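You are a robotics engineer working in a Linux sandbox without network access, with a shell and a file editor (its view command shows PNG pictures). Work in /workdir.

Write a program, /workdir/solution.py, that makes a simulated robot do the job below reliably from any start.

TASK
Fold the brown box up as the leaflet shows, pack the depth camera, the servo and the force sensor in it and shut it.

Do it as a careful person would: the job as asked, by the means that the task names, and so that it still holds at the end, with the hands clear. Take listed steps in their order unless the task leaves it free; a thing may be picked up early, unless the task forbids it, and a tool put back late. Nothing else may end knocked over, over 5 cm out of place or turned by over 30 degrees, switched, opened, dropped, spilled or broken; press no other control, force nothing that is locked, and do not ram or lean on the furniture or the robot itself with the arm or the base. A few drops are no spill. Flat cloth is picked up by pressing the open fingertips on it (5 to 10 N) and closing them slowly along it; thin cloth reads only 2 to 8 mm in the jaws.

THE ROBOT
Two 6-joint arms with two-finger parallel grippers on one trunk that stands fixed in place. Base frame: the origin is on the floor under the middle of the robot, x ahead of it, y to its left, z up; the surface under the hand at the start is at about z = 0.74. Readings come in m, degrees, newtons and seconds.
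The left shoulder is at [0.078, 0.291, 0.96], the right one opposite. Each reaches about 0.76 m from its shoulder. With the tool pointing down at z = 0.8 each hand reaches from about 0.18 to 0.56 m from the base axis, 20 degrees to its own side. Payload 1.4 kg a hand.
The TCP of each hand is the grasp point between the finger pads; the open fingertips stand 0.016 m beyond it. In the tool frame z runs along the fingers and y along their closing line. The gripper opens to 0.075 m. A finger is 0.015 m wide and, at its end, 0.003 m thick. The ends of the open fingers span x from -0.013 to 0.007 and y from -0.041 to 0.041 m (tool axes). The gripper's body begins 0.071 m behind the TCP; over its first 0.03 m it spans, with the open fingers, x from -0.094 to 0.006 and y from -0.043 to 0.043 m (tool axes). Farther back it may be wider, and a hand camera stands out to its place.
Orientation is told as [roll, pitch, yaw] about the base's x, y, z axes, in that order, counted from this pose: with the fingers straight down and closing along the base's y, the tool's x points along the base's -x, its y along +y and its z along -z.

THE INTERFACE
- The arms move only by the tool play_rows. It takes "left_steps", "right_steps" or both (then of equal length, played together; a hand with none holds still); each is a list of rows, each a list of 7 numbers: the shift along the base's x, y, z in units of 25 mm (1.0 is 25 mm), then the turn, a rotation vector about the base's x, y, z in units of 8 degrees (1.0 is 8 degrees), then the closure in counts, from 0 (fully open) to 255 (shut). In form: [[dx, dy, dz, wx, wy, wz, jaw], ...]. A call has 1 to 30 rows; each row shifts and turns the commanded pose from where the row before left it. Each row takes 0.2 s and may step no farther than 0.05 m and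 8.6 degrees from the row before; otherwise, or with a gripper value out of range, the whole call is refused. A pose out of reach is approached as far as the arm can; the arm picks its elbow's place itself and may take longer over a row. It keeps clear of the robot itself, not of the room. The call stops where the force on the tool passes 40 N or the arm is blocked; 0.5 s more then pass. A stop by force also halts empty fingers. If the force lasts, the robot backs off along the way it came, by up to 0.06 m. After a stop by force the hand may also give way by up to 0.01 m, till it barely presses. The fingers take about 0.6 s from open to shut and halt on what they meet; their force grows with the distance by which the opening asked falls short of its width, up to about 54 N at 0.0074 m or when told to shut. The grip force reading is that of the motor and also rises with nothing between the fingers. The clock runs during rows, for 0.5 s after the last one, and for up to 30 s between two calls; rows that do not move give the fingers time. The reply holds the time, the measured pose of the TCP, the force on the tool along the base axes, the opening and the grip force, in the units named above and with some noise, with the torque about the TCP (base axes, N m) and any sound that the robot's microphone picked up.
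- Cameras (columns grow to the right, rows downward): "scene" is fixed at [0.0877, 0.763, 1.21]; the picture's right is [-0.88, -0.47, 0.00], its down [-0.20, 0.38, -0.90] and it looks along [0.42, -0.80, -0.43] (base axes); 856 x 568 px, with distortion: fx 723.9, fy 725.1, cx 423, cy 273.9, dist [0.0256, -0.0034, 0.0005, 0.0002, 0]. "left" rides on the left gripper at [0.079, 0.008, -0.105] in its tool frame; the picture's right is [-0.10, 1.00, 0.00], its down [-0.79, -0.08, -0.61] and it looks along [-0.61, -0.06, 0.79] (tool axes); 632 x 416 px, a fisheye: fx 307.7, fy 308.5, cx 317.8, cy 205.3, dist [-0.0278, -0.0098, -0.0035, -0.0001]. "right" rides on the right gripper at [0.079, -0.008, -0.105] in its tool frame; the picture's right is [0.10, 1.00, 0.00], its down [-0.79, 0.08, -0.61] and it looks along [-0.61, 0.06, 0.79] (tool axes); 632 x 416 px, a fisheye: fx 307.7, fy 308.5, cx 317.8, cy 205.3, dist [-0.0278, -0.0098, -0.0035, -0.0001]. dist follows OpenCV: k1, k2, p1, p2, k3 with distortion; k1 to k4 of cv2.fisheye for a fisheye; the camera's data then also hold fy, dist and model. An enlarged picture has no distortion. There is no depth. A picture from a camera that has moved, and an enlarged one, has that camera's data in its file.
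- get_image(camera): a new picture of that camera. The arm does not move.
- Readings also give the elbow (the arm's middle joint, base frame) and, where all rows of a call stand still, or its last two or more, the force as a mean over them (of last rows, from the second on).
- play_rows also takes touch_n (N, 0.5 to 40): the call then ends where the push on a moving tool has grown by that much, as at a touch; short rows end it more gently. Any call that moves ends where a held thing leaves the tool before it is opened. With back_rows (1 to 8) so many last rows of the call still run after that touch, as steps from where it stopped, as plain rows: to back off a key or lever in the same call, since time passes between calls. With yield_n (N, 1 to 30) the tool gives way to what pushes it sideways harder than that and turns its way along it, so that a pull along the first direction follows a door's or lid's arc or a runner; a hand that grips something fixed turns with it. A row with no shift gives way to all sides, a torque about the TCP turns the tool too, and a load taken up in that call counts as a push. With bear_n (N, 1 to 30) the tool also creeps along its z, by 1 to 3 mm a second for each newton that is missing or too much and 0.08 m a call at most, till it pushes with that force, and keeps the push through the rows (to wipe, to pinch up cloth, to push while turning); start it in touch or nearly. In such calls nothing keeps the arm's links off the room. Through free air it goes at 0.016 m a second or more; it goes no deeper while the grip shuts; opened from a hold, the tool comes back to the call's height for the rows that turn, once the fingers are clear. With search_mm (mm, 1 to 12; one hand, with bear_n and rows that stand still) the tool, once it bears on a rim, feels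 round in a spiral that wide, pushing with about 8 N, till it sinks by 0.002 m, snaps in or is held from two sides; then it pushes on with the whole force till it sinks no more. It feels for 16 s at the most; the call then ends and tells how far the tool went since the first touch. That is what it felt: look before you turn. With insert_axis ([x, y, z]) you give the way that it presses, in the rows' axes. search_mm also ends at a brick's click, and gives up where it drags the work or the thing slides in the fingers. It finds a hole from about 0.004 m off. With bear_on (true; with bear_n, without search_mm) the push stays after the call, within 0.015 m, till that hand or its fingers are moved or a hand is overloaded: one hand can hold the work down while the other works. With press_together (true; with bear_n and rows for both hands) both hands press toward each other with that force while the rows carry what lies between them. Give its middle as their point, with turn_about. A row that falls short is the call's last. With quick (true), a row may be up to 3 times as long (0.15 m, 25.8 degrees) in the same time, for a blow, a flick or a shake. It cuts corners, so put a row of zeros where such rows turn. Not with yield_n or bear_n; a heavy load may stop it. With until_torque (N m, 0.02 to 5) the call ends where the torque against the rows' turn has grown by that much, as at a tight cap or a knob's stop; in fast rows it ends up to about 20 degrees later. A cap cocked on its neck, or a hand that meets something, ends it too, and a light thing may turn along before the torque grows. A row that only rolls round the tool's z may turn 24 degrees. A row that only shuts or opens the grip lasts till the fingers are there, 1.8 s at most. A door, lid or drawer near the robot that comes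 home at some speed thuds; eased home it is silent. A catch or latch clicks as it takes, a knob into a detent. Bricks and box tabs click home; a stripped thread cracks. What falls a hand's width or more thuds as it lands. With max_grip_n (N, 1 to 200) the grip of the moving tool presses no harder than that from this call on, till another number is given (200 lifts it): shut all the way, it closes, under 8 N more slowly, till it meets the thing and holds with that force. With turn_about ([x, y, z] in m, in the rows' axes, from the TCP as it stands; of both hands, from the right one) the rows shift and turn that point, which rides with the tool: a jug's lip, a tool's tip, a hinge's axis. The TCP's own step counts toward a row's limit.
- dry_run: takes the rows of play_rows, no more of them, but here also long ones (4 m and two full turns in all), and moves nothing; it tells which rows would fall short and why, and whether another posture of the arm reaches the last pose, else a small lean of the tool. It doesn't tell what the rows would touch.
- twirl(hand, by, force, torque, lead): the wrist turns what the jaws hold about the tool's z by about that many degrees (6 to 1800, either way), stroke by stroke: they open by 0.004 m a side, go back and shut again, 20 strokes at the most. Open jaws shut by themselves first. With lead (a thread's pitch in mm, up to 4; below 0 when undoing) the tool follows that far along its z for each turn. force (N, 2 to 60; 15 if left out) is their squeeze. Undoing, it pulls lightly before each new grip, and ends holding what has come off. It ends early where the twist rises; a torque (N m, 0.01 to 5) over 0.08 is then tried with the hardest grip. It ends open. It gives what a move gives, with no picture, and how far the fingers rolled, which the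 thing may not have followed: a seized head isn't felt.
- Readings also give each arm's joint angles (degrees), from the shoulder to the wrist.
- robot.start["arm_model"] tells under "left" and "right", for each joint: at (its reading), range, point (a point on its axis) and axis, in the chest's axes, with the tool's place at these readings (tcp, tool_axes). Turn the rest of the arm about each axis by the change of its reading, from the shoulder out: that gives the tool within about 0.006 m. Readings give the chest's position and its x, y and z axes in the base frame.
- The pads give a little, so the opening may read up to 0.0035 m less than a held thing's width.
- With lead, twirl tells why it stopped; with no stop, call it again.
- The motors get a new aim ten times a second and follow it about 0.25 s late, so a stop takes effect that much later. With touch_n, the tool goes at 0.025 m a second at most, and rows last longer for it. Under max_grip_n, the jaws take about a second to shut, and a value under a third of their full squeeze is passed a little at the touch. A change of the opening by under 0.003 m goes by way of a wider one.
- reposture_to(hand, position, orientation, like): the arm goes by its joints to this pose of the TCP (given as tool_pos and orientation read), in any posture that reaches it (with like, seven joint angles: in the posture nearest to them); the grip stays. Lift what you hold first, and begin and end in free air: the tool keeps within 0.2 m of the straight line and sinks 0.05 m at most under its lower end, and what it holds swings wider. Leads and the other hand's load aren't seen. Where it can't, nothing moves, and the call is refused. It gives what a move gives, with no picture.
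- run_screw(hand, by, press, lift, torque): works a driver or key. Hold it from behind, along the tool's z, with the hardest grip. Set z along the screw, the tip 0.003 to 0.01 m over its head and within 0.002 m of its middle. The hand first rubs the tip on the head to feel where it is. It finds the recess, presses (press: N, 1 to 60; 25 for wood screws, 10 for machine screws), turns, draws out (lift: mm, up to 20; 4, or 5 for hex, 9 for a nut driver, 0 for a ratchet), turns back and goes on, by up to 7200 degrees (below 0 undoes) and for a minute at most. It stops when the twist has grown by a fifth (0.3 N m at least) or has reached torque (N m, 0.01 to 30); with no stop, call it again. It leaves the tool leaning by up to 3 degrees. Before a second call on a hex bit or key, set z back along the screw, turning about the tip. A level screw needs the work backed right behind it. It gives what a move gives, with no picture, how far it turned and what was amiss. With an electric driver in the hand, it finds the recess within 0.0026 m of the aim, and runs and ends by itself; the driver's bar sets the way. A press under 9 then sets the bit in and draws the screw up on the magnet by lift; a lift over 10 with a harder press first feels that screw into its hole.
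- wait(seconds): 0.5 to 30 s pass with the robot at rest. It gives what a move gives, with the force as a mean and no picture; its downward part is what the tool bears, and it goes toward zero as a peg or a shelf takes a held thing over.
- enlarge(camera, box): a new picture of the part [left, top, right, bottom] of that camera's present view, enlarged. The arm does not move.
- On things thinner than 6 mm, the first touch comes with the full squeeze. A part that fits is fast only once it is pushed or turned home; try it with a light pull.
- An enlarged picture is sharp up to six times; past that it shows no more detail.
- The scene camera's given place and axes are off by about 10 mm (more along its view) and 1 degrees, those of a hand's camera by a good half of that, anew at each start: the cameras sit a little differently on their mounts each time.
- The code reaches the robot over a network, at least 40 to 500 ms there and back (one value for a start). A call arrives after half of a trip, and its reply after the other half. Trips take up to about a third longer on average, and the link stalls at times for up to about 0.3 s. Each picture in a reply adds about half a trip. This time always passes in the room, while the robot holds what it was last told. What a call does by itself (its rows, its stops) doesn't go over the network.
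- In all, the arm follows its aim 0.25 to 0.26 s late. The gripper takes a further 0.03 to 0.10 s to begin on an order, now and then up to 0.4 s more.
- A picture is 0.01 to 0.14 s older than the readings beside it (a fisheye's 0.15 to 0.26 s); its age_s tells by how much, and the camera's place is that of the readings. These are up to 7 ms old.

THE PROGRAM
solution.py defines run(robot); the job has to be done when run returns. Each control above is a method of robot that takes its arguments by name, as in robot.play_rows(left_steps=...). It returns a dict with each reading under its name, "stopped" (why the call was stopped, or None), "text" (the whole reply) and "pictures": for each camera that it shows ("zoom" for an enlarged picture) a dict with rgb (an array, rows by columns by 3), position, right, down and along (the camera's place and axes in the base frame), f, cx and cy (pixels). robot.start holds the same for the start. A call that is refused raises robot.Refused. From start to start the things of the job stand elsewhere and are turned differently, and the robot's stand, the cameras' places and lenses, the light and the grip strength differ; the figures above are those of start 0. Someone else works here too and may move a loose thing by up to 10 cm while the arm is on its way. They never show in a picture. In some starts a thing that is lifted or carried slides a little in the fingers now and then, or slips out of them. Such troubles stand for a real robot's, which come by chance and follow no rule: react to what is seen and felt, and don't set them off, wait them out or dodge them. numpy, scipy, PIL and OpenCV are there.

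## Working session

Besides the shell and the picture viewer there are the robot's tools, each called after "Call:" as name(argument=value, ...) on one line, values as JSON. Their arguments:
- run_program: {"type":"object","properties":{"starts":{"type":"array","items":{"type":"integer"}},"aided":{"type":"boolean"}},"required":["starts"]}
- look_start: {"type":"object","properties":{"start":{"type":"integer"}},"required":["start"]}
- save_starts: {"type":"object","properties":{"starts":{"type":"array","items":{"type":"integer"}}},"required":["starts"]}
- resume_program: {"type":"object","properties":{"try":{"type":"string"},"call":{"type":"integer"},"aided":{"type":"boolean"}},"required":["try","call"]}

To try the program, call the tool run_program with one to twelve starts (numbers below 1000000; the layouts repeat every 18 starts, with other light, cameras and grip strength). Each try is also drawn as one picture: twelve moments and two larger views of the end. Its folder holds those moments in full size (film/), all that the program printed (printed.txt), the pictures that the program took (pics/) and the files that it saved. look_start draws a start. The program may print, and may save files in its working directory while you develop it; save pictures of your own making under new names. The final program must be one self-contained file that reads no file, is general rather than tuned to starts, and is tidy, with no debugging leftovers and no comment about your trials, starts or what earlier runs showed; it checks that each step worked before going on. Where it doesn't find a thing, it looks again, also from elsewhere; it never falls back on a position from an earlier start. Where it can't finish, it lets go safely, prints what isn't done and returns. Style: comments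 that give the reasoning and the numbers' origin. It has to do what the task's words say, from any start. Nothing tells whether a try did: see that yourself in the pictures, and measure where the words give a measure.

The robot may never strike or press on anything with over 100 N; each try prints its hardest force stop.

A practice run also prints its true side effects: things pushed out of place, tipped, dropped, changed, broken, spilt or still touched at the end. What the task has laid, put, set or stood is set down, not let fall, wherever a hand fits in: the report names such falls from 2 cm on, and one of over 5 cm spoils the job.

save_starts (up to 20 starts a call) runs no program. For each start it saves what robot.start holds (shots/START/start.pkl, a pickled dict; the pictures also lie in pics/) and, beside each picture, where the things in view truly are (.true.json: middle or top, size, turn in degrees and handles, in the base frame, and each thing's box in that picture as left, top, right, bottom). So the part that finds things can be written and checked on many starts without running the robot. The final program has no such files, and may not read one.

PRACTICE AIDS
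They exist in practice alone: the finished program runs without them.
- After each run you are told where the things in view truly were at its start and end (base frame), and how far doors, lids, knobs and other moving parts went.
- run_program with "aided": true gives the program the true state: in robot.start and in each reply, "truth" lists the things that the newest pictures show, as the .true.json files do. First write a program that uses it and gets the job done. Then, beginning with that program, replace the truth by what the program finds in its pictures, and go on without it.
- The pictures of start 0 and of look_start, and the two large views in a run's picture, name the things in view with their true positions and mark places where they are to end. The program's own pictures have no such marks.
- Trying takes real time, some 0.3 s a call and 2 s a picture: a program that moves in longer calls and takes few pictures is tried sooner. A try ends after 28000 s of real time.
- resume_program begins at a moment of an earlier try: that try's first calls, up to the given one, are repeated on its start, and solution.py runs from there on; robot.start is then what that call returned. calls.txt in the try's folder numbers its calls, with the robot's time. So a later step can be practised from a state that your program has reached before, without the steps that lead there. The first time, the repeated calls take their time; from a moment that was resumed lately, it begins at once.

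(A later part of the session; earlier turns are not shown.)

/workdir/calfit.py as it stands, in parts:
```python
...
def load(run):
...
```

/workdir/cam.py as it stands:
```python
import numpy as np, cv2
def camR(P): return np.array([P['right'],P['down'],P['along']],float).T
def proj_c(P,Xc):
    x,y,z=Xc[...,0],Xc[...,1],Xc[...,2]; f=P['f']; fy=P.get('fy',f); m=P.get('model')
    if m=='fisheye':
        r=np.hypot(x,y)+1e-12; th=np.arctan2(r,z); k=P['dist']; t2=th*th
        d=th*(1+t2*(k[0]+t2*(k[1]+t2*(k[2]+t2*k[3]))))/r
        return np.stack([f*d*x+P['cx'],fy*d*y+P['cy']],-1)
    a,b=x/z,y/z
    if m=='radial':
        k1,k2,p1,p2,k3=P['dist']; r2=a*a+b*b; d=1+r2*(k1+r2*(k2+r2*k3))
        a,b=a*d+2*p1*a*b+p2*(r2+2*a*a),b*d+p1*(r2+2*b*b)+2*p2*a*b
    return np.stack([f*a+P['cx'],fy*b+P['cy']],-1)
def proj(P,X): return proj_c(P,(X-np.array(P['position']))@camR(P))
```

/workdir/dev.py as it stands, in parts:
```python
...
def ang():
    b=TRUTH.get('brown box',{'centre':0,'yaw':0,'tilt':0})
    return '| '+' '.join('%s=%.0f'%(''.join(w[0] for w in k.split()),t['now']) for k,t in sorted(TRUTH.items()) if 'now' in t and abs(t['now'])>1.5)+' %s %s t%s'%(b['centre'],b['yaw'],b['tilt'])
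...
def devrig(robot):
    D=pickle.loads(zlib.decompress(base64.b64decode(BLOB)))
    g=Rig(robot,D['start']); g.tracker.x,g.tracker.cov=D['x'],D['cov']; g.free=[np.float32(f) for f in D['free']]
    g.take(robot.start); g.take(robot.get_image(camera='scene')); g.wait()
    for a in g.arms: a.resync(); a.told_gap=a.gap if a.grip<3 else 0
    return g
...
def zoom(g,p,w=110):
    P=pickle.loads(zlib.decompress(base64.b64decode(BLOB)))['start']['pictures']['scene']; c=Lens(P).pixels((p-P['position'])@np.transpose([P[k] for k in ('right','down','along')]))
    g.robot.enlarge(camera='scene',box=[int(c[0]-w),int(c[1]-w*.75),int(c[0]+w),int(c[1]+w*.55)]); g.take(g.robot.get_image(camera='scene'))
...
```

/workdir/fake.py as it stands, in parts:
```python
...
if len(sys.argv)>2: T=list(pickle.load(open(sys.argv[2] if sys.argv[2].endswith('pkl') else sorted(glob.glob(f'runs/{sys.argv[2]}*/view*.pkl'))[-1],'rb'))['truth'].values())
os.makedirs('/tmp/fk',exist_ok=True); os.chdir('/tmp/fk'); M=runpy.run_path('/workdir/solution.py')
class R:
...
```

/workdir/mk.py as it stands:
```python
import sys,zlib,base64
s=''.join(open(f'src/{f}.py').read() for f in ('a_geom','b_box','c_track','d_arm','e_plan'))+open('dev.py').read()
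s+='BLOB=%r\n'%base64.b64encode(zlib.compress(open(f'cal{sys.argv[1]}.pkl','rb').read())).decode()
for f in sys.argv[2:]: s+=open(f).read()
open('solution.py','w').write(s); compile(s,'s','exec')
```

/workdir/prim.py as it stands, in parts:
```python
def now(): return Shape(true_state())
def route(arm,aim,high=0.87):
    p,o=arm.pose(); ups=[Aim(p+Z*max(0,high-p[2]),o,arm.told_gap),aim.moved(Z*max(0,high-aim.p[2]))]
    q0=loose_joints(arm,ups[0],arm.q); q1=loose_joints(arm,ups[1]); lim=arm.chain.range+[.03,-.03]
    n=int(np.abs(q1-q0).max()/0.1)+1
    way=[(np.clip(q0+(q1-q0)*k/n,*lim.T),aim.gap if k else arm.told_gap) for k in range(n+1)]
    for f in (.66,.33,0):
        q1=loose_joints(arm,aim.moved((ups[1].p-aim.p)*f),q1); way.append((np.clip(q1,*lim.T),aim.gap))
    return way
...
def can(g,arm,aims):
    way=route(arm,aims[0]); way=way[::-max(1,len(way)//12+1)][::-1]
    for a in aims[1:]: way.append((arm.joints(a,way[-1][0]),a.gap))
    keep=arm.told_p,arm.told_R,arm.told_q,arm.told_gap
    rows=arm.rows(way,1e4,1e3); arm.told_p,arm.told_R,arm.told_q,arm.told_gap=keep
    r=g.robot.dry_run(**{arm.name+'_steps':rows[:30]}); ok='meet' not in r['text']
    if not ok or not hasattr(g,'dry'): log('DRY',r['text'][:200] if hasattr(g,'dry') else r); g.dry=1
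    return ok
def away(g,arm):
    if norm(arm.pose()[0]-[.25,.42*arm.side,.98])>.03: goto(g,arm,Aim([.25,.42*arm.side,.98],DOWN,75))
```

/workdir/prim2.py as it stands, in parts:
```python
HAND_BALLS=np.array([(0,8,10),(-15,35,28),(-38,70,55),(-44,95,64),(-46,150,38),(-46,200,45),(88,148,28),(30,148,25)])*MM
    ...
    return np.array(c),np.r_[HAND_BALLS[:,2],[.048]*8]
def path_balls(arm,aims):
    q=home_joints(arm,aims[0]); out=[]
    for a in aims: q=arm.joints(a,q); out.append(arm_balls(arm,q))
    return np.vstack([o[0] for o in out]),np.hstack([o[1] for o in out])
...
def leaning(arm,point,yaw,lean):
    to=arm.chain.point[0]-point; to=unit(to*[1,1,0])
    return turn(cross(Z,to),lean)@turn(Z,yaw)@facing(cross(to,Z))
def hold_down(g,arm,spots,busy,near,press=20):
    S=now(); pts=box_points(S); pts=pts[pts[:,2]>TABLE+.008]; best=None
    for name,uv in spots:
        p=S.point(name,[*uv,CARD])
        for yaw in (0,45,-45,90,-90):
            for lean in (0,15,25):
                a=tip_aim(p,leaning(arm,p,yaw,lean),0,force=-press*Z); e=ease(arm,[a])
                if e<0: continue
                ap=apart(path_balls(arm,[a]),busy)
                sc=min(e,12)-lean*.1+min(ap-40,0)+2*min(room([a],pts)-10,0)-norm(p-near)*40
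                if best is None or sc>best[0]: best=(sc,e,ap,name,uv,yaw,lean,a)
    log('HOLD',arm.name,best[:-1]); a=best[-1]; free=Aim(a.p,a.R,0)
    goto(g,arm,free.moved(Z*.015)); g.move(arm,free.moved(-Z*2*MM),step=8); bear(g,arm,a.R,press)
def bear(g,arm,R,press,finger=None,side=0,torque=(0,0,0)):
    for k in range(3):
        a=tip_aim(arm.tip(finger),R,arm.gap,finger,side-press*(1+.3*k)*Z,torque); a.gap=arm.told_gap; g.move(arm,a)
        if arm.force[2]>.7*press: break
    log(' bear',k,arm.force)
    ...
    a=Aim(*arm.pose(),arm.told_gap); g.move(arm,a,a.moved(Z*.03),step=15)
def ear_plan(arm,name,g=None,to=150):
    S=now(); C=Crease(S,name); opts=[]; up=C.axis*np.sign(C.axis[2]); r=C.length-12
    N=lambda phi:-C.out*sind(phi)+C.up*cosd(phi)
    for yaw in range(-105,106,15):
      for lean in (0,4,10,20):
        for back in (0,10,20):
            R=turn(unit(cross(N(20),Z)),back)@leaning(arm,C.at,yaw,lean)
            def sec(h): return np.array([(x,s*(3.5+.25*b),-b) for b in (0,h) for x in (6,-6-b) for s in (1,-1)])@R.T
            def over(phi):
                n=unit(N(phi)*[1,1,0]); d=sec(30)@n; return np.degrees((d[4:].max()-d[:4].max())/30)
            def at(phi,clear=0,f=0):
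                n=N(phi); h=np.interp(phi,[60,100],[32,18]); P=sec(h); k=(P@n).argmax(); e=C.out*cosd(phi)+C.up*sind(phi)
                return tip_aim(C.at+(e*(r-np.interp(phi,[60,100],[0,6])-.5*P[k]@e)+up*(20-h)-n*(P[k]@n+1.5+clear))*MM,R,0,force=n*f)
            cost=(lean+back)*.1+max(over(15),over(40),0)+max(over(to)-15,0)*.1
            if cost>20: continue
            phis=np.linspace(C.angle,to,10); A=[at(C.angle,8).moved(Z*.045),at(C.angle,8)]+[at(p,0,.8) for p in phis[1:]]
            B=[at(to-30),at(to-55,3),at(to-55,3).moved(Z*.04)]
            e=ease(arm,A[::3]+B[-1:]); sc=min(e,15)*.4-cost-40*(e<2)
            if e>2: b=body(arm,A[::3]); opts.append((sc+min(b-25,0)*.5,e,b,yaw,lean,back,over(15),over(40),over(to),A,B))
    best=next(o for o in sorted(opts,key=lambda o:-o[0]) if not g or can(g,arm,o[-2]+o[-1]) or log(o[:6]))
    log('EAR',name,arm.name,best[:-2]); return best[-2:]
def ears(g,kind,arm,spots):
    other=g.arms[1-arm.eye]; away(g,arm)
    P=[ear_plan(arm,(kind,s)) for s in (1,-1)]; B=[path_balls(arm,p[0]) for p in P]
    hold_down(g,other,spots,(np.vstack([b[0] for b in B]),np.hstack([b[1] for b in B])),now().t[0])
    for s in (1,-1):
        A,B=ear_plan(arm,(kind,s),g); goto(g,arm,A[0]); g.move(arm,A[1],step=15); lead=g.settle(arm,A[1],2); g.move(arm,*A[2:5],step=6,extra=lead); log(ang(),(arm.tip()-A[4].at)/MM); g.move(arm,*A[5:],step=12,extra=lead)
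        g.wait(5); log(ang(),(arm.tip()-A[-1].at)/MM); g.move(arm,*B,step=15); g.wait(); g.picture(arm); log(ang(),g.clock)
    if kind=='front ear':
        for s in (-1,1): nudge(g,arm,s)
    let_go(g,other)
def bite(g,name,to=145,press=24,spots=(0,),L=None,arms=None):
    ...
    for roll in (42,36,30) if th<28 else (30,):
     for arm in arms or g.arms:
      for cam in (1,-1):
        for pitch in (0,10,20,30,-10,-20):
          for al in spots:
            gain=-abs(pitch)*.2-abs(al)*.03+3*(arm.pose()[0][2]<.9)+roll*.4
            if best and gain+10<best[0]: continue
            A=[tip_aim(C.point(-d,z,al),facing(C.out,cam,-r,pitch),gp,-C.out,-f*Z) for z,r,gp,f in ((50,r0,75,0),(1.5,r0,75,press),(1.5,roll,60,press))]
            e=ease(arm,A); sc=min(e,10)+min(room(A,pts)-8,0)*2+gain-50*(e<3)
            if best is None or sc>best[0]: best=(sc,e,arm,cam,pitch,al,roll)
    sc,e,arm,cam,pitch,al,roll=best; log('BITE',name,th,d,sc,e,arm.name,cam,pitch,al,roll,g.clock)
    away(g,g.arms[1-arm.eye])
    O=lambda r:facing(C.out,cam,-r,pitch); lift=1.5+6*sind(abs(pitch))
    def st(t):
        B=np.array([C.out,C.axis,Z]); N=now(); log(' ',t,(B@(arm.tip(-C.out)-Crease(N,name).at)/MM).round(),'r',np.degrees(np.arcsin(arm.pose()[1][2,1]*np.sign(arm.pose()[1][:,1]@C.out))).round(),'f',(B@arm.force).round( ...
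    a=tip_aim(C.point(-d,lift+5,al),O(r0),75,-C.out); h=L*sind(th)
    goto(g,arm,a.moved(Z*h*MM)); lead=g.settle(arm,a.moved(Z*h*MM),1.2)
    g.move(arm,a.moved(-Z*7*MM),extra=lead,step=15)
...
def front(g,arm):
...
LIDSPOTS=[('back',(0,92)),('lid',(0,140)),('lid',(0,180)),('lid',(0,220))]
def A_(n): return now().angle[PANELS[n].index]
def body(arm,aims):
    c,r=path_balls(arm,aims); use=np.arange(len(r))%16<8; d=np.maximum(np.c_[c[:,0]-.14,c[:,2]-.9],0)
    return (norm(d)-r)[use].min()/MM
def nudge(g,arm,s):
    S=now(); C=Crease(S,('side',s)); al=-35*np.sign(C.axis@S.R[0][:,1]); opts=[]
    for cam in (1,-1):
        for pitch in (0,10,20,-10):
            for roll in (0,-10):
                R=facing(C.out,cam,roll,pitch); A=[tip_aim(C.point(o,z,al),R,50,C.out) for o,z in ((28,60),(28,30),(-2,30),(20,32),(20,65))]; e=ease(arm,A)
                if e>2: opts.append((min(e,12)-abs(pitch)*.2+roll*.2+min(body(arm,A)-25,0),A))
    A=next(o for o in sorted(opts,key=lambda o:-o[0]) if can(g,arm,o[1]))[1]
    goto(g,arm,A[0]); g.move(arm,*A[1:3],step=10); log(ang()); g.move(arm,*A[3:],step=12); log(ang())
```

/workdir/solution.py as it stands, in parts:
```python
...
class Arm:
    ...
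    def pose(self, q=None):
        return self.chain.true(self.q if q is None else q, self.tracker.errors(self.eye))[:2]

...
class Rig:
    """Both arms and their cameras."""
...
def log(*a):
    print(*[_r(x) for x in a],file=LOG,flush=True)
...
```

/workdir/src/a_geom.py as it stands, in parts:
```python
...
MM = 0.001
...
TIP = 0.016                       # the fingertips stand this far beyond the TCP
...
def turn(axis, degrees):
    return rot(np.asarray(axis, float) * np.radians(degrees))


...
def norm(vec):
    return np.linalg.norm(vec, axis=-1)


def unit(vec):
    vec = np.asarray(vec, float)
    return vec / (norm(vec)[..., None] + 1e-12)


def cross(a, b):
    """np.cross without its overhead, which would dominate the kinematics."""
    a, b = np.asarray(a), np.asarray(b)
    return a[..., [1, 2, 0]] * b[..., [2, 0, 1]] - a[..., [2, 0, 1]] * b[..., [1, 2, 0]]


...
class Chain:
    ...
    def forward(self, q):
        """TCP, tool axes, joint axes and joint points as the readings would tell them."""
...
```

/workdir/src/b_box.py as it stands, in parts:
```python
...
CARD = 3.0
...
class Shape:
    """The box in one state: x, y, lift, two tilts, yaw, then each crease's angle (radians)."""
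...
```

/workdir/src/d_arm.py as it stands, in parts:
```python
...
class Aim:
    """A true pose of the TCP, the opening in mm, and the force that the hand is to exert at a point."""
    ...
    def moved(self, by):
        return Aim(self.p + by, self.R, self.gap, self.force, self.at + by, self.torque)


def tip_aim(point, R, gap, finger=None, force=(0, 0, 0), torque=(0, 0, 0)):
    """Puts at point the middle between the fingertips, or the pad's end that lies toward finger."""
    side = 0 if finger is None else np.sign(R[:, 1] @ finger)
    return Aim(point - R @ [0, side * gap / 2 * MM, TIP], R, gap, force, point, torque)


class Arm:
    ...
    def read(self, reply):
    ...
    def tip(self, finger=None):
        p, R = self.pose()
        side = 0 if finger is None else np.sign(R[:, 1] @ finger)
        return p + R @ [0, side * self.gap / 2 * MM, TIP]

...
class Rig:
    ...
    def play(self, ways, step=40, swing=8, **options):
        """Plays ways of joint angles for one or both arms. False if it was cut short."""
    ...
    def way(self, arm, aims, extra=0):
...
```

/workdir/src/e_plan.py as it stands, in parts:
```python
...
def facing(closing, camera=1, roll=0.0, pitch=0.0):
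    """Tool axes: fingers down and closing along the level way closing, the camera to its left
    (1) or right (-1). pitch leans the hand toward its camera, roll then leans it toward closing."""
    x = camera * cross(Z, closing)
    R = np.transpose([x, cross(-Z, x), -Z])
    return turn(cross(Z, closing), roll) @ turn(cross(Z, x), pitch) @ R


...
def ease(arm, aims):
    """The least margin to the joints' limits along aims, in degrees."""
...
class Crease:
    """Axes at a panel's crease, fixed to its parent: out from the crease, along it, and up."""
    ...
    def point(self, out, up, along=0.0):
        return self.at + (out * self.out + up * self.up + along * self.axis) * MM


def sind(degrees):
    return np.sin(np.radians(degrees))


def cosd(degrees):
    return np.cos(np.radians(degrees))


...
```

```bash
cd /workdir
cat > lg <<'E'
#!/bin/bash
# lg RUN [lines] [width]
for f in /workdir/runs/$1*/log.txt; do echo "== $f" | sed 's/.*runs.//'; grep -v '^DRY' $f | cut -c1-${3:-170} | head -${2:-45}; done
E
chmod +x lg; cat > t5.py <<'E'
import pickle,numpy as np,runpy,os,collections,re
os.chdir('/tmp/fk'); M=runpy.run_path('/workdir/solution.py'); globals().update(M)
st=pickle.load(open('/workdir/shots/6/start.pkl','rb')); g=Rig(None,st); L,R=g.arms
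D=pickle.load(open('/workdir/runs/024_start6/dry.pkl','rb'))
for mode in (0,1):
    d=np.array([x[3] for x in D if x[0]==mode]); bad=np.array(['meet' in x[4] for x in D if x[0]==mode])
    print(mode,[(a,int(bad[(d>=a)&(d<a+10)].sum()),int(((d>=a)&(d<a+10)).sum())) for a in range(-40,40,10)])
print(collections.Counter(re.sub(r'[\d.]+','',x[4])[:70] for x in D))
E
python3 t5.py; python3 - <<'E'
import pickle,numpy as np
for s in range(18):
    st=pickle.load(open(f'/workdir/shots/{s}/start.pkl','rb')); m=st['arm_model']['left']
    print(s,np.round(np.array(m['point'][0])+st['chest position'],3),end='; ')
E
cat lay.py | head -30
```

```text
0 [(-40, 3, 3), (-30, 15, 24), (-20, 5, 18), (-10, 3, 19), (0, 2, 14), (10, 3, 18), (20, 1, 17), (30, 0, 17)]
1 [(-40, 10, 19), (-30, 9, 16), (-20, 2, 12), (-10, 7, 23), (0, 1, 11), (10, 0, 15), (20, 0, 16), (30, 1, 18)]
Counter({'every row is in reach': 198, "left hand would fall short: row  (row : the arm would meet the robot's": 32, 'left hand would fall short: row  (row : the arm would meet the other a': 30})
0 [0.06  0.3   0.919]; 1 [0.06  0.3   0.919]; 2 [0.06  0.3   0.919]; 3 [0.06  0.3   0.919]; 4 [0.06  0.3   0.919]; 5 [0.06  0.3   0.919]; 6 [0.06  0.3   0.919]; 7 [0.06  0.3   0.919]; 8 [0.06  0.3   0.919]; 9 [0.06  0.3   0.919]; 10 [0.06  0.3   0.919]; 11 [0.06  0.3   0.919]; 12 [0.06  0.3   0.919]; 13 [0.06  0.3   0.919]; 14 [0.06  0.3   0.919]; 15 [0.06  0.3   0.919]; 16 [0.06  0.3   0.919]; 17 [0.06  0.3   0.919]; import pickle,json,numpy as np,cv2
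from cam import *
from flatfit import OUT
s=300
yy,xx=np.meshgrid(0.55-np.arange(int(1.1*s))/s,0.95-np.arange(int(0.95*s))/s)
X=np.stack([xx,yy,xx*0+0.74],-1)
tiles=[]
for i in range(18):
    d=pickle.load(open(f'shots/{i}/start.pkl','rb'))
    T={}
    for c in ['scene','left','right']:
        for t in json.load(open(f'shots/{i}/pics/000_{c}.true.json'))['things']: T[t['name']]=t
    ims=[]
    for c in ['scene','left','right']:
        P=d['pictures'][c]; px=proj(P,X).astype(np.float32)
        ims.append(cv2.remap(P['rgb'],px[...,0],px[...,1],cv2.INTER_LINEAR))
    ims=np.array(ims); k=ims.astype(int).sum(-1).argmax(0); o=np.take_along_axis(ims,k[None,...,None],0)[0].copy()
    b=T['brown box'];a=np.radians(b['yaw']);W=OUT@np.array([[np.cos(a),np.sin(a)],[-np.sin(a),np.cos(a)]])+b['centre'][:2]
    f=lambda W:np.c_[(0.55-W[:,1])*s,(0.95-W[:,0])*s].astype(np.int32)
    cv2.polylines(o,[f(W)],True,(255,0,0),1)
    for p in f(np.array([[0.06,0.3],[0.06,-0.3]])): cv2.circle(o,tuple(map(int,p)),4,(0,255,0),-1); cv2.circle(o,tuple(map(int,p)),int(0.5*s),(0,200,0),1)
    cv2.putText(o,str(i),(3,15),0,0.5,(255,255,0),1)
    tiles.append(o)
cv2.imwrite('v/a.jpg',np.vstack([np.hstack(tiles[i*6:i*6+6]) for i in range(3)])[...,::-1])
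```

```bash
cd /workdir && cat >> t5.py <<'E'
from scipy.optimize import minimize
P=[L.chain.forward(x[1]) for x in D]; PR=R.chain.forward(D[-1][2]); bad=np.array(['meet' in x[4] for x in D]); mode=np.array([x[0] for x in D])
p=np.array([a[0] for a in P]); O=np.array([a[1] for a in P]); J=np.array([a[3] for a in P])
print('wrist pts in tool',((J[0]-p[0])@O[0]*1000).round()[3:])
C=np.array([(-15,0,35),(-44,0,90),(-44,0,150),(-44,0,200),(88,0,148),(-80,0,90),(0,0,90)])
def balls(p,O,J):
    c=p[...,None,:]+np.einsum('...ij,kj->...ki',O,np.c_[C[:,:2],16-C[:,2]]/1000)
    return np.concatenate([c,J[...,3:4,:],(J[...,3:4,:]*.7+J[...,2:3,:]*.3),(J[...,3:4,:]*.4+J[...,2:3,:]*.6)],-2)
B=balls(p,O,J); BR=balls(PR[0],PR[1],PR[3])
def dist(v):
    r=v[:10]; d0=(norm(np.maximum(B[...,[0,2]]*1000-v[10:12],0))-r); d1=(norm(B[:,:,None]-BR)*1000-r[:,None]-r).reshape(len(B),-1)+v[12]
    sm=lambda d:-3*np.log(np.exp(-d/3).sum(1))
    return np.where(mode,sm(d1),sm(d0))
v0=np.array([28,60,45,50,30,25,25,50,48,48,140,900,0.])
f=lambda v:np.logaddexp(0,dist(v)*np.where(bad,1,-1)/4).sum()+(((v-v0)/25)**2).sum()*.5
v=minimize(f,v0).x; d=dist(v); print(v.round())
for m in (0,1): print(m,np.sort(d[bad&(mode==m)])[-4:].round(),np.sort(d[~bad&(mode==m)])[:4].round())
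E
python3 t5.py | tail -7; python3 lay.py
```

```text
Counter({'every row is in reach': 198, "left hand would fall short: row  (row : the arm would meet the robot's": 32, 'left hand would fall short: row  (row : the arm would meet the other a': 30})
wrist pts in tool [[ -52.    1. -240.]
 [ -48.  -39. -166.]
 [ -44.    0. -131.]]
[ 25.  36.  33.  73.   9.  28.  29.  72.  48.  65. 159. 873.  13.]
0 [ 7. 11. 15. 19.] [-14.  -7.  -4.  -3.]
1 [ 3.  8. 11. 35.] [-30. -10.  -4.   1.]
```

View /workdir/v/a.jpg

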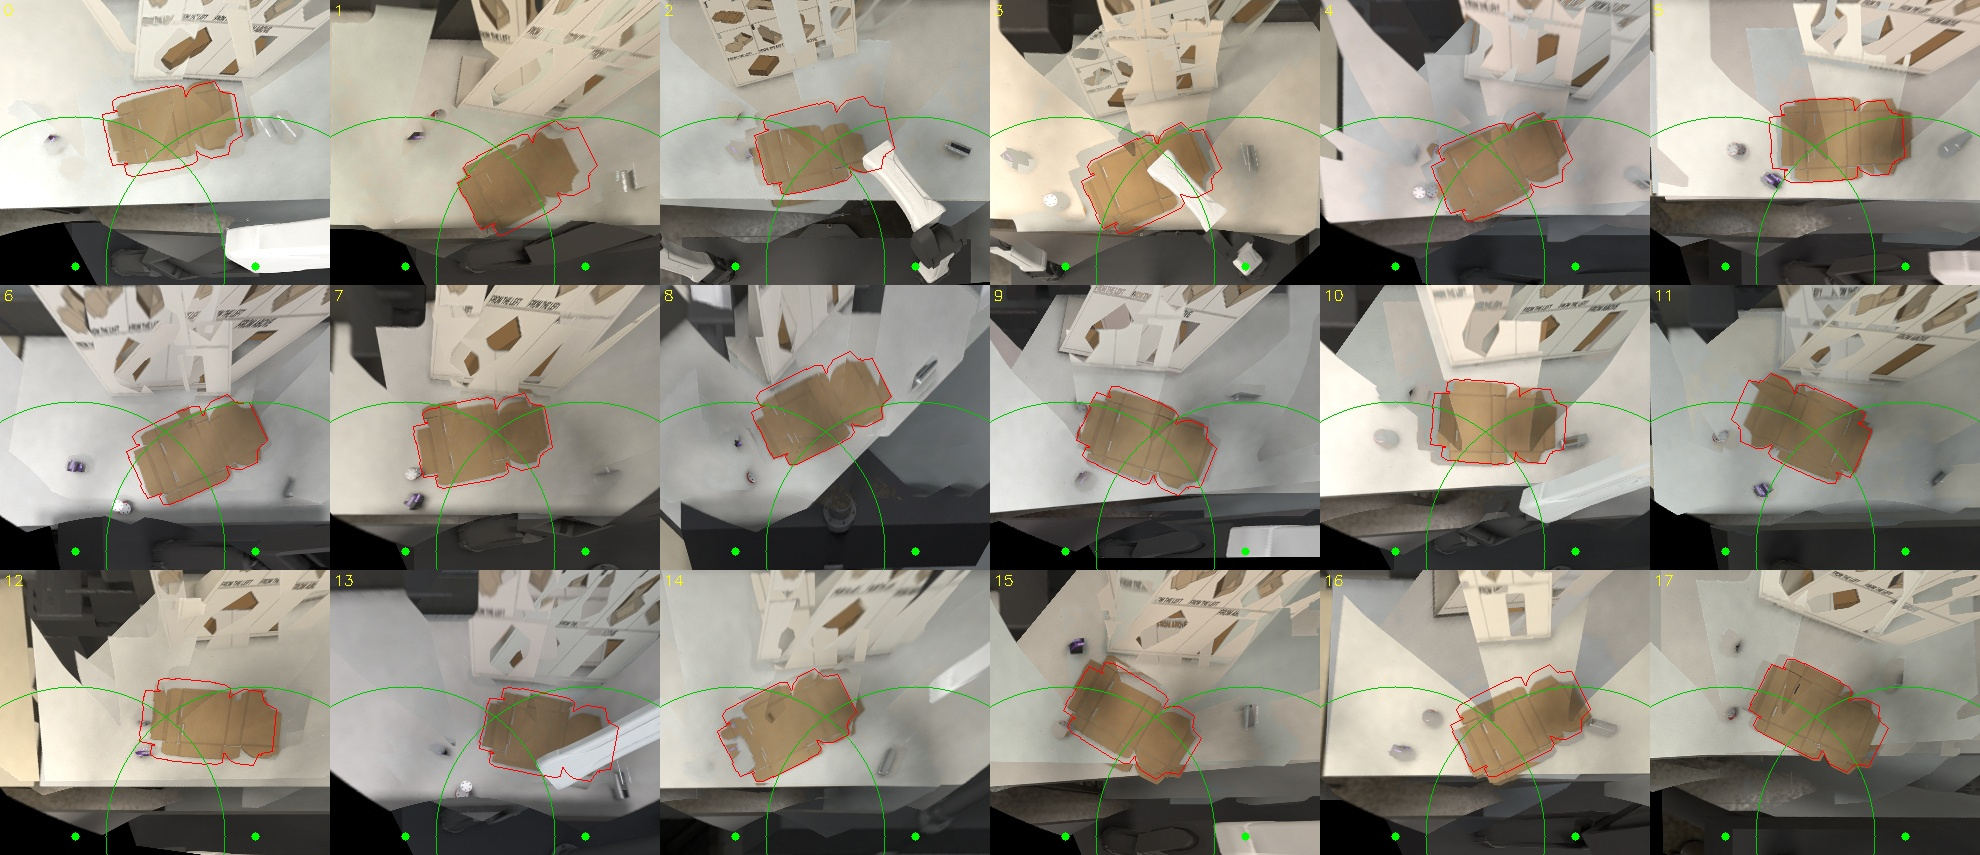

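```bash
cd /workdir && python3 - <<'E'
s=open('t5.py').read()
s=s.replace("C=np.array([(-15,0,35),(-44,0,90),(-44,0,150),(-44,0,200),(88,0,148),(-80,0,90),(0,0,90)])","C=np.array([(-15,0,35),(-44,0,90),(-44,0,150),(-44,0,185),(88,0,148)])")
s=s.replace("    return np.concatenate([c,J[...,3:4,:]","    w=c[...,3:4,:]; e=J[...,4:5,:]-w\n    return np.concatenate([c,w+e,w-e,J[...,3:4,:]")
s=s.replace("v0=np.array([28,60,45,50,30,25,25,","v0=np.array([28,60,45,40,30,40,40,")
open('t5.py','w').write(s)
E
python3 t5.py | tail -3
```

```text
[ 39.  31.  60.  40.   1.  58.  33.  72.  48.  82. 149. 898.  22.]
0 [ 8.  9. 12. 27.] [-4. -1. -1. -1.]
1 [-1.  2.  5. 39.] [-6. -4. -2.  1.]
```

```bash
cd /workdir && python3 - <<'E'
s=open('prim2.py').read()
s='''HAND_BALLS=np.array([(0,8,10),(-15,35,39),(-44,90,56),(-44,150,60),(88,148,22)])*MM
def arm_balls(arm,q):
    p,R,_,pts=arm.chain.forward(q)
    c=[p+R@[x,0,TIP-h] for x,h,r in HAND_BALLS]+[pts[4],pts[3]]+[pts[3]+(pts[2]-pts[3])*f for f in (.3,.6,1)]
    return np.array(c),np.r_[HAND_BALLS[:,2],.058,.072,.05,.06,.06]
'''+s[s.index("def path_balls"):]
s=s.replace("use=np.arange(len(r))%16<8; d=np.maximum(np.c_[c[:,0]-.14,c[:,2]-.9],0)","d=np.maximum(np.c_[c[:,0]-.149,c[:,2]-.898],0)").replace("[use].min()",".min()")
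s=s.replace("min(b-25,0)*.5","min(b-12,0)").replace("min(body(arm,A)-25,0)","min(body(arm,A)-12,0)").replace("min(ap-40,0)","min(ap-15,0)").replace(" or log(o[:6])","").replace("sorted(opts,key=lambda o:-o[0]) if","sorted(opts,key=lambda o:-o[0])[:6] if")
s=s.replace("-50*(e<3)\n","-50*(e<3)+(min(body(arm,A)-12,0) if e>0 else 0)\n")
s+='''def drag(g,x,y,yaw,press=12):
    S=now(); goal=S.state.copy(); goal[:2]=x,y; goal[5]+=np.angle(np.exp(1j*(np.radians(yaw)-goal[5]))); ways={}
    ends=sorted([(0,-95,CARD),(0,170,CARD)],key=lambda f:-S.point('base',f)[1]); path={}
    for arm,f in zip(g.arms,ends):
        P=[Shape(S.state+(goal-S.state)*k/6).point('base',f) for k in range(7)]; R0=leaning(arm,P[3],0,15)
        path[arm]=[tip_aim(p,turn(Z,np.degrees(goal[5]-S.state[5])*(k-3)/6)@R0,0) for k,p in enumerate(P)]; log('DRAG',ease(arm,path[arm]),body(arm,path[arm]))
    g.play({a:route(a,A[0].moved(Z*.015)) for a,A in path.items()})
    g.play({a:g.way(a,[A[0].moved(-Z*.002)]) for a,A in path.items()},step=8)
    for a,A in path.items(): bear(g,a,A[0].R,press)
    off={a:(a.tip()-A[0].at)*Z for a,A in path.items()}
    W={a:g.way(a,[tip_aim(q.at+off[a],q.R,0,force=-press*Z+unit(A[-1].at-A[0].at)*press*.35) for q in A]) for a,A in path.items()}
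    for a in W: W[a]=[(W[a][k//4][0]+(W[a][min(6,k//4+1)][0]-W[a][k//4][0])*(k%4)/4,0) for k in range(25)]
    g.play(W); log([a.force for a in g.arms],ang())
    g.play({a:g.way(a,[Aim(*a.pose(),0),Aim(*a.pose(),0).moved(Z*.04)]) for a in g.arms},step=15); log(ang())
'''
open('prim2.py','w').write(s)
E
cat > e11.py <<'E'
def run(robot):
    g=devrig(robot); L,R=g.arms
    try:
        drag(g,.41,.03,180)
        ears(g,'front ear',L,LIDSPOTS)
        if min(A_((k,s)) for k in ('front ear','back ear') for s in (1,-1))>60:
            bite(g,'top',L=49.5,spots=(0,15,-15),arms=[L])
            if A_('top')+A_('inner')>12: front(g,L)
    except Exception as e: log('EXC',repr(e))
    away(g,R); away(g,L); zoom(g,now().t[0],130); log(ang())
E
python3 mk.py 6 prim.py prim2.py e11.py && python3 fake.py 6 021; head -8 /tmp/fk/log.txt
```

```text
ok 106.0
DRAG 63.0 47.8
DRAG 62.2 121.4
 bear 2 [-0.7, 0.8, -0.6]
 bear 2 [-0.7, 0.1, 0.2]
[[-0.7, 0.8, -0.6], [-0.7, 0.1, 0.2]] | lbe=-9 lfe=-9 ls=85 rs=82 [0.379, -0.066, 0.741] -155.0 t0
| lbe=-9 lfe=-9 ls=85 rs=82 [0.379, -0.066, 0.741] -155.0 t0
EAR ['front ear', 1] left [-26.1, 46.0, -2.0, -30, 20, 0, 7.0, 13.0, 45.8]
EAR ['front ear', -1] left [3.0, 15.8, 191.9, 105, 0, 10, -2.9, -8.3, 34.7]
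```

Call:
resume_program(try="023_start6", call=132, aided=true)

```text
start 6: the program ran to its end; ended at 339 s after 25 calls; force stops 0; side effects: none; picture: runs/025_start6/film.png
truly, at the start (base frame, m): brown box middle [0.382, -0.057, 0.741], turned -156.0 degrees; depth camera middle [0.273, -0.378, 0.75], turned -25.0 degrees; brown box inside top [0.382, -0.059, 0.743], turned -156.0 degrees; servo middle [0.338, 0.31, 0.75], turned -15.0 degrees; force sensor middle [0.208, 0.145, 0.749], turned -21.0 degrees; brown box right back ear middle [0.316, -0.188, 0.741], turned to 0.0 degrees (shut 90.0, open 0.0); brown box right lid wing middle [0.362, -0.265, 0.741], turned to 0.0 degrees (shut 90.0, open 0.0); brown box back wall middle [0.42, -0.141, 0.741], turned to -0.0 degrees (shut 90.0, open 0.0); brown box right side middle [0.278, -0.105, 0.741], turned to 0.0 degrees (shut 90.0, open 0.0); brown box lid middle [0.455, -0.22, 0.741], turned to -0.0 degrees (shut 90.0, open 0.0); brown box inner wall middle [0.323, 0.073, 0.741], turned to 0.0 degrees (shut 90.0, open 0.0); brown box lid flap middle [0.489, -0.295, 0.741], turned to 0.0 degrees (shut 90.0, open 0.0); brown box wall top middle [0.333, 0.05, 0.741], turned to -0.0 degrees (shut 90.0, open 0.0); brown box front wall middle [0.344, 0.026, 0.741], turned to -0.0 degrees (shut 90.0, open 0.0); brown box right front ear middle [0.239, -0.019, 0.741], turned to -0.0 degrees (shut 90.0, open 0.0); brown box left back ear middle [0.523, -0.094, 0.741], turned to 0.0 degrees (shut 90.0, open 0.0)
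truly, at the end (base frame, m): brown box middle [0.405, 0.021, 0.742], turned -174.0 degrees; depth camera middle [0.273, -0.378, 0.75], turned -25.0 degrees; brown box inside top [0.406, 0.019, 0.743], turned -174.0 degrees; servo middle [0.338, 0.31, 0.75], turned -15.0 degrees; force sensor middle [0.208, 0.145, 0.749], turned -21.0 degrees; brown box lid flap middle [0.431, -0.238, 0.742], turned to 0.3 degrees (shut 90.0, open 0.0); brown box right lid wing middle [0.32, -0.17, 0.742], turned to 0.2 degrees (shut 90.0, open 0.0); brown box inner wall middle [0.391, 0.163, 0.742], turned to -0.0 degrees (shut 90.0, open 0.0); brown box right front ear middle [0.298, 0.105, 0.763], turned to 0.3 degrees (shut 90.0, open 0.0); brown box wall top middle [0.394, 0.138, 0.742], turned to 1.2 degrees (shut 90.0, open 0.0); brown box lid middle [0.423, -0.157, 0.742], turned to 0.0 degrees (shut 90.0, open 0.0); brown box front wall middle [0.396, 0.112, 0.742], turned to -0.1 degrees (shut 90.0, open 0.0); brown box right back ear middle [0.338, -0.056, 0.77], turned to 79.9 degrees (shut 90.0, open 0.0); brown box left front ear middle [0.497, 0.124, 0.762], turned to -8.8 degrees (shut 90.0, open 0.0)
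truly, parts that move: brown box right back ear turns from 90 (shut) to 0 (open) degrees: 0 at the start, 0 to 80.1 on the way, 79.9 at the end; brown box right lid wing turns from 90 (shut) to 0 (open) degrees: 0 at the start, 0 to 0.2 on the way, 0.2 at the end; brown box back wall turns from 90 (shut) to 0 (open) degrees: -0 at the start, -0.1 to -0 on the way, 0 at the end; brown box right side turns from 90 (shut) to 0 (open) degrees: 0 at the start, 0 to 72.5 on the way, 72.5 at the end; brown box lid turns from 90 (shut) to 0 (open) degrees: -0 at the start, -0 to 0.1 on the way, 0 at the end; brown box inner wall turns from 90 (shut) to 0 (open) degrees: 0 at the start, 0 to 0 on the way, -0 at the end; brown box lid flap turns from 90 (shut) to 0 (open) degrees: 0 at the start, 0 to 0.3 on the way, 0.3 at the end; brown box wall top turns from 90 (shut) to 0 (open) degrees: -0 at the start, -0 to 1.4 on the way, 1.2 at the end
```

```bash
cd /workdir; ./lg 025 70 200 | sed 's/lbe=.. //; s/rbe=.. //'
```

```text
025_start6/log.txt
DRAG 63.0 47.8
DRAG 62.2 121.4
 bear 1 [0.3, 0.6, 9.6]
 bear 2 [0.7, 2.0, 9.8]
[[-5.3, -2.4, 8.7], [4.2, -2.0, 9.1]] | lfe=-9 ls=76 [0.405, 0.021, 0.742] -174.0 t0
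| lfe=-9 ls=76 [0.405, 0.021, 0.742] -174.0 t0
EAR ['front ear', 1] left [-1.0, 26.3, 14.3, -75, 20, 0, -3.5, 0.4, 61.4]
EAR ['front ear', -1] left [3.0, 16.1, 177.1, 75, 4, 10, -0.3, -7.3, 30.8]
HOLD right [8.3, 35.0, 20.7, 'back', [0, 92], -45, 0]
 bear 1 [1.7, 3.2, 21.1]
EXC StopIteration()
| lfe=-9 ls=76 rs=72 [0.405, 0.021, 0.742] -174.0 t0
```

```bash
cd /workdir && grep DRY runs/025_start6/log.txt | cut -c1-200 | head -6
```

```text
DRY {'stopped': None, 'text': "left hand would fall short: row 9, 10, 11 (row 9: the arm would meet the robot's body; short by 0.012 m and 0.0 degrees; another posture of the arm reaches the last pose
DRY left hand would fall short: row 9, 10, 11, 12, 13, 14, 15, 16, 17, 18, 19, 20 (row 9: the arm would meet the robot's body; short by 0.016 m and 0.0 degrees; another posture of the arm reaches the 
DRY left hand would fall short: row 9, 10, 11, 12, 13 (row 9: the arm would meet the robot's body; short by 0.012 m and 0.0 degrees; another posture of the arm reaches the last pose)
DRY left hand would fall short: row 10, 11, 12, 13, 14, 15, 16, 17, 18, 19, 20, 21, 22 (row 10: the arm would meet the robot's body; short by 0.023 m and 0.0 degrees; another posture of the arm reache
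DRY left hand would fall short: row 10, 11, 12, 13, 14, 15, 16, 17 (row 10: the arm would meet the robot's body; short by 0.017 m and 0.0 degrees; another posture of the arm reaches the last pose)
DRY left hand would fall short: row 10, 11, 12, 13 (row 10: the arm would meet the robot's body; short by 0.018 m and 0.0 degrees; another posture of the arm reaches the last pose)
```

```bash
cd /workdir && cat >> t5.py <<'E'
import cv2
im=np.full((420,1500,3),255,np.uint8)
for c,k in enumerate((2,3,5,7,4)):
  for i in np.flatnonzero(mode==0):
    x,y,z=B[i,k]*1000; cv2.circle(im,(int(c*300+x-60),int(1100-z)),3+2*int(bad[i] and d[i]>6),(0,0,255) if bad[i] else (0,160,0),-1)
  cv2.rectangle(im,(c*300,202),(c*300+89,300),(0,0,0),1)
cv2.imwrite('/workdir/v/a.png',im[:320])
for i in np.flatnonzero((mode==0)&bad&(d>3)): print(round(d[i]),(B[i,[3,4]]*1000).round().tolist(),np.degrees(D[i][1]).round(),D[i][4][75:110])
E
python3 t5.py | tail -7
```

```text
0 [ 8.  9. 12. 27.] [-4. -1. -1. -1.]
1 [-1.  2.  5. 39.] [-6. -4. -2.  1.]
27 [[206.0, 212.0, 983.0], [111.0, 301.0, 940.0]] [ 30. -11. 155.  28. 117.  -5.] dy; short by 0.025 m and 5.0 degree
12 [[243.0, 388.0, 965.0], [125.0, 319.0, 957.0]] [-26.   6. 146.  40.  81.   2.] dy; short by 0.04 m and 5.0 degrees
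9 [[213.0, 202.0, 981.0], [123.0, 305.0, 968.0]] [ 32.  -3. 150.  40. 105. -13.] dy; short by 0.005 m and 1.0 degree
5 [[195.0, 461.0, 964.0], [128.0, 342.0, 952.0]] [-50.   7. 145.  35.  62.   4.] dy; short by 0.021 m and 4.0 degree
8 [[224.0, 280.0, 970.0], [108.0, 317.0, 907.0]] [  7. -10. 160.  18.  92.  -9.] dy; short by 0.007 m and 1.0 degree
```

View /workdir/v/a.png

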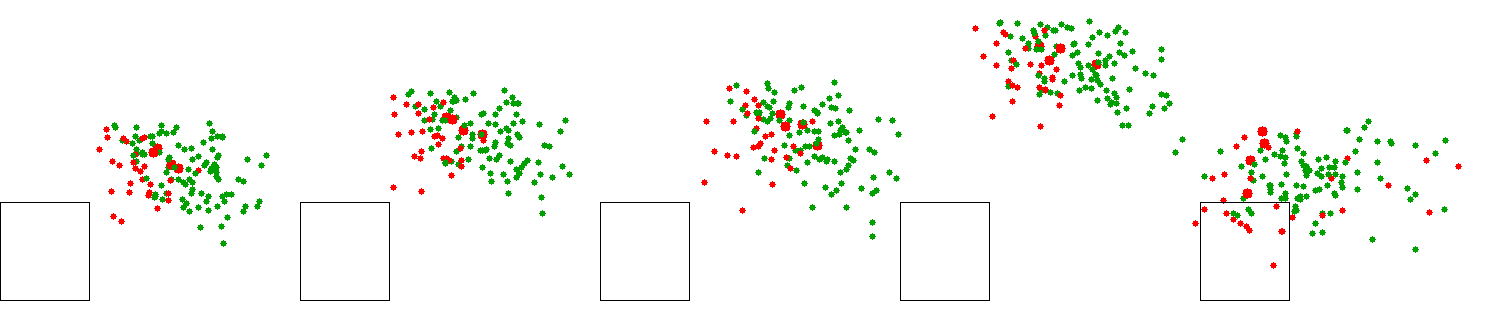

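```bash
cd /workdir && python3 - <<'E'
s=open('t5.py').read()
s=s[:s.index("def dist(v)")]+'''
import cv2
im=np.full((330,1500,3),255,np.uint8)
for c,k in enumerate((1,3,4)):
  for i in np.flatnonzero(mode==0):
    x,y,z=B[i,k]*1000; cv2.putText(im,str(int(z/10)%100),(int(c*500+(480-y)*.7),int(400-x)),0,.35,(0,0,255) if bad[i] else (0,160,0))
  for x in (100,150,200,250): cv2.line(im,(c*500,400-x),(c*500+490,400-x),(200,200,200))
  for y in (0,300): cv2.line(im,(int(c*500+(480-y)*.7),0),(int(c*500+(480-y)*.7),400),(200,200,200))
cv2.imwrite('/workdir/v/a.png',im)
'''
open('t6.py','w').write(s)
E
python3 t6.py >/dev/null
```

```text
(no output)
```

View /workdir/v/a.png

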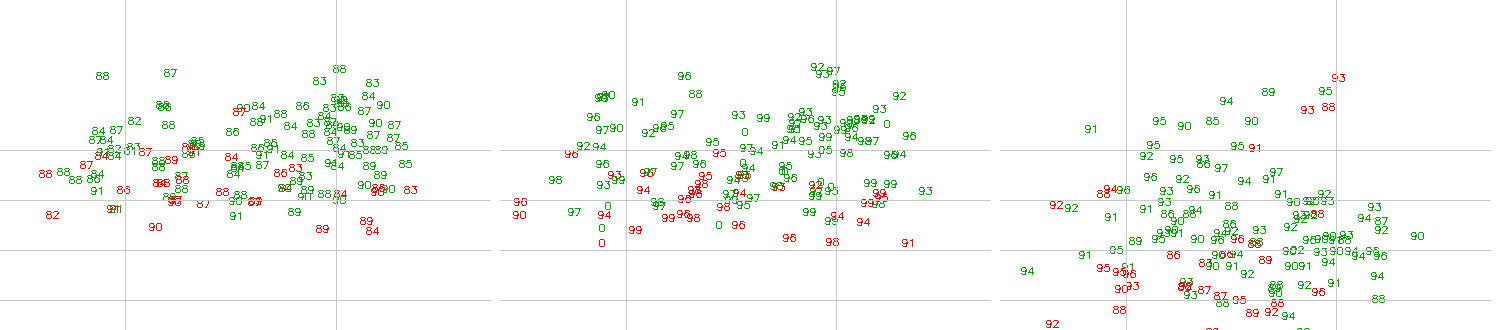

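```bash
cd /workdir
python3 - <<'E'
s=open('prim2.py').read()
a=s.index("def ear_plan"); b=s.index("def ears")
s=s[:a]+'''def ear_plan(arm,name,g=None,to=147):
    S=now(); C=Crease(S,name); opts=[]; up=C.axis*np.sign(C.axis[2]); r=C.length-13; inward=unit(C.up*[1,1,0]); way=cross(C.out,inward)
    home=unit(cross(Z,arm.chain.point[0]-C.at))
    for ahead in range(-40,41,10):
      for lean in (0,6,12,20,-6):
            def at(phi,clear=0,f=0):
                n=-C.out*sind(phi)+C.up*cosd(phi); e=C.out*cosd(phi)+C.up*sind(phi)
                R=turn(home,lean)@turn(cross(Z,inward),np.interp(phi,[60,120],[0,8]))@turn(way,ahead)@facing(cross(-C.out,Z))
                clear+=1.5+4*max(0,sind(phi-90-ahead))+13*max(0,sind(ahead-phi))
                return tip_aim(C.at+(e*r-up*12-n*clear-6*R[:,0])*MM,R,36,-inward,force=n*f)
            phis=np.linspace(C.angle,to,10); A=[at(C.angle,10).moved(Z*.045),at(C.angle,10)]+[at(p,0,.8) for p in phis[1:]]
            B=[at(to-30),at(to-55,3),at(to-55,3).moved(Z*.045)]
            e=ease(arm,A[::3]+B[-1:])
            if e>2: b=body(arm,A[::3]); opts.append((min(e,12)*.5-abs(lean)*.3-abs(ahead-10)*.05+min(b,0)*.3,e,b,ahead,lean,A,B))
    best=next(o for o in sorted(opts,key=lambda o:-o[0])[:6] if not g or can(g,arm,o[-2]+o[-1]))
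    if g: log('EAR',name,arm.name,best[:-2])
    return best[-2:]
'''+s[b:]
a=s.index("def body"); b=s.index("def nudge")
s=s[:a]+'''def body(arm,aims):
    w=np.array([a.p+a.R@[-.044,0,-.169] for a in aims]); c=np.array([a.p+a.R@[.088,0,-.132] for a in aims])
    return min((w[:,0]-np.interp(w[:,2],[.96,1],[.25,.19])).min(),(c[:,0]-.16).min())/MM
'''+s[b:]
s=s.replace("body(arm,A)-12","body(arm,A)").replace("for s in (-1,1): nudge(g,arm,s)","for s in (-1,1):\n            if A_(('side',s))<79: nudge(g,arm,s)")
open('prim2.py','w').write(s)
E
sed -i "/drag(g/d" e11.py; python3 mk.py 6 prim.py prim2.py e11.py && sed -i 's/^os.makedirs/if len(sys.argv)>3:\n    b=[t for t in T if t["name"]=="brown box"][0]; b["centre"][:2]=map(float,sys.argv[3:5]); b["yaw"]=float(sys.argv[5])\nos.makedirs/' fake.py; python3 fake.py 6 021 .405 .021 -174; grep '^[A-Z]' /tmp/fk/log.txt | cut -c1-100; sed -n '133,146p' runs/025_start6/calls.txt | tr '\n' ';'
```

```text
ok 68.6
HOLD right [6.4, 36.5, 18.3, 'lid', [0, 140], 0, 0]
DRY {'text': ''}
EAR ['front ear', 1] left [5.0, 19.9, 99.8, 30, 0]
EAR ['front ear', -1] left [4.5, 14.0, 174.0, -20, 0]
133 297.2 s get_image;134 298.7 s wait;135 302.1 s play_rows;136 303.5 s play_rows;137 304.5 s play_rows;138 305.5 s play_rows;139 306.4 s play_rows;140 307.4 s play_rows;141 308.4 s play_rows;142 314.2 s play_rows;143 315.8 s play_rows;144 320.2 s play_rows;145 326.9 s play_rows;146 328.2 s play_rows;
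```

Call:
resume_program(try="025_start6", call=143, aided=true)

```text
start 6: the program ran to its end; ended at 454 s after 64 calls; force stops 0; side effects: none; picture: runs/026_start6/film.png
truly, at the start (base frame, m): brown box middle [0.382, -0.057, 0.741], turned -156.0 degrees; depth camera middle [0.273, -0.378, 0.75], turned -25.0 degrees; brown box inside top [0.382, -0.059, 0.743], turned -156.0 degrees; servo middle [0.338, 0.31, 0.75], turned -15.0 degrees; force sensor middle [0.208, 0.145, 0.749], turned -21.0 degrees; brown box right back ear middle [0.316, -0.188, 0.741], turned to 0.0 degrees (shut 90.0, open 0.0); brown box right lid wing middle [0.362, -0.265, 0.741], turned to 0.0 degrees (shut 90.0, open 0.0); brown box back wall middle [0.42, -0.141, 0.741], turned to -0.0 degrees (shut 90.0, open 0.0); brown box right side middle [0.278, -0.105, 0.741], turned to 0.0 degrees (shut 90.0, open 0.0); brown box lid middle [0.455, -0.22, 0.741], turned to -0.0 degrees (shut 90.0, open 0.0); brown box inner wall middle [0.323, 0.073, 0.741], turned to 0.0 degrees (shut 90.0, open 0.0); brown box lid flap middle [0.489, -0.295, 0.741], turned to 0.0 degrees (shut 90.0, open 0.0); brown box wall top middle [0.333, 0.05, 0.741], turned to -0.0 degrees (shut 90.0, open 0.0); brown box front wall middle [0.344, 0.026, 0.741], turned to -0.0 degrees (shut 90.0, open 0.0); brown box right front ear middle [0.239, -0.019, 0.741], turned to -0.0 degrees (shut 90.0, open 0.0); brown box left back ear middle [0.523, -0.094, 0.741], turned to 0.0 degrees (shut 90.0, open 0.0)
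truly, at the end (base frame, m): brown box middle [0.403, 0.021, 0.742], turned -174.0 degrees; depth camera middle [0.273, -0.378, 0.75], turned -25.0 degrees; brown box inside top [0.403, 0.019, 0.743], turned -174.0 degrees; servo middle [0.338, 0.31, 0.75], turned -15.0 degrees; force sensor middle [0.208, 0.145, 0.749], turned -21.0 degrees; brown box lid flap middle [0.43, -0.238, 0.742], turned to 0.3 degrees (shut 90.0, open 0.0); brown box right lid wing middle [0.319, -0.17, 0.742], turned to 0.2 degrees (shut 90.0, open 0.0); brown box inner wall middle [0.388, 0.163, 0.745], turned to -0.7 degrees (shut 90.0, open 0.0); brown box lid middle [0.422, -0.156, 0.741], turned to 0.0 degrees (shut 90.0, open 0.0); brown box wall top middle [0.391, 0.138, 0.742], turned to 7.8 degrees (shut 90.0, open 0.0); brown box right front ear middle [0.33, 0.081, 0.768], turned to 86.0 degrees (shut 90.0, open 0.0); brown box front wall middle [0.394, 0.112, 0.742], turned to -0.0 degrees (shut 90.0, open 0.0); brown box right back ear middle [0.341, -0.056, 0.767], turned to 79.7 degrees (shut 90.0, open 0.0); brown box left front ear middle [0.461, 0.096, 0.766], turned to 84.1 degrees (shut 90.0, open 0.0)
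truly, parts that move: brown box right back ear turns from 90 (shut) to 0 (open) degrees: 0 at the start, 0 to 80.1 on the way, 79.7 at the end; brown box right lid wing turns from 90 (shut) to 0 (open) degrees: 0 at the start, 0 to 0.3 on the way, 0.2 at the end; brown box back wall turns from 90 (shut) to 0 (open) degrees: -0 at the start, -0.2 to 1 on the way, -0 at the end; brown box right side turns from 90 (shut) to 0 (open) degrees: 0 at the start, 0 to 90.9 on the way, 82.6 at the end; brown box lid turns from 90 (shut) to 0 (open) degrees: -0 at the start, -0 to 0.9 on the way, 0 at the end; brown box inner wall turns from 90 (shut) to 0 (open) degrees: 0 at the start, -0.7 to 13.1 on the way, -0.7 at the end; brown box lid flap turns from 90 (shut) to 0 (open) degrees: 0 at the start, 0 to 0.3 on the way, 0.3 at the end; brown box wall top turns from 90 (shut) to 0 (open) degrees: -0 at the start, -0 to 27.4 on the way, 7.8 at the end
```

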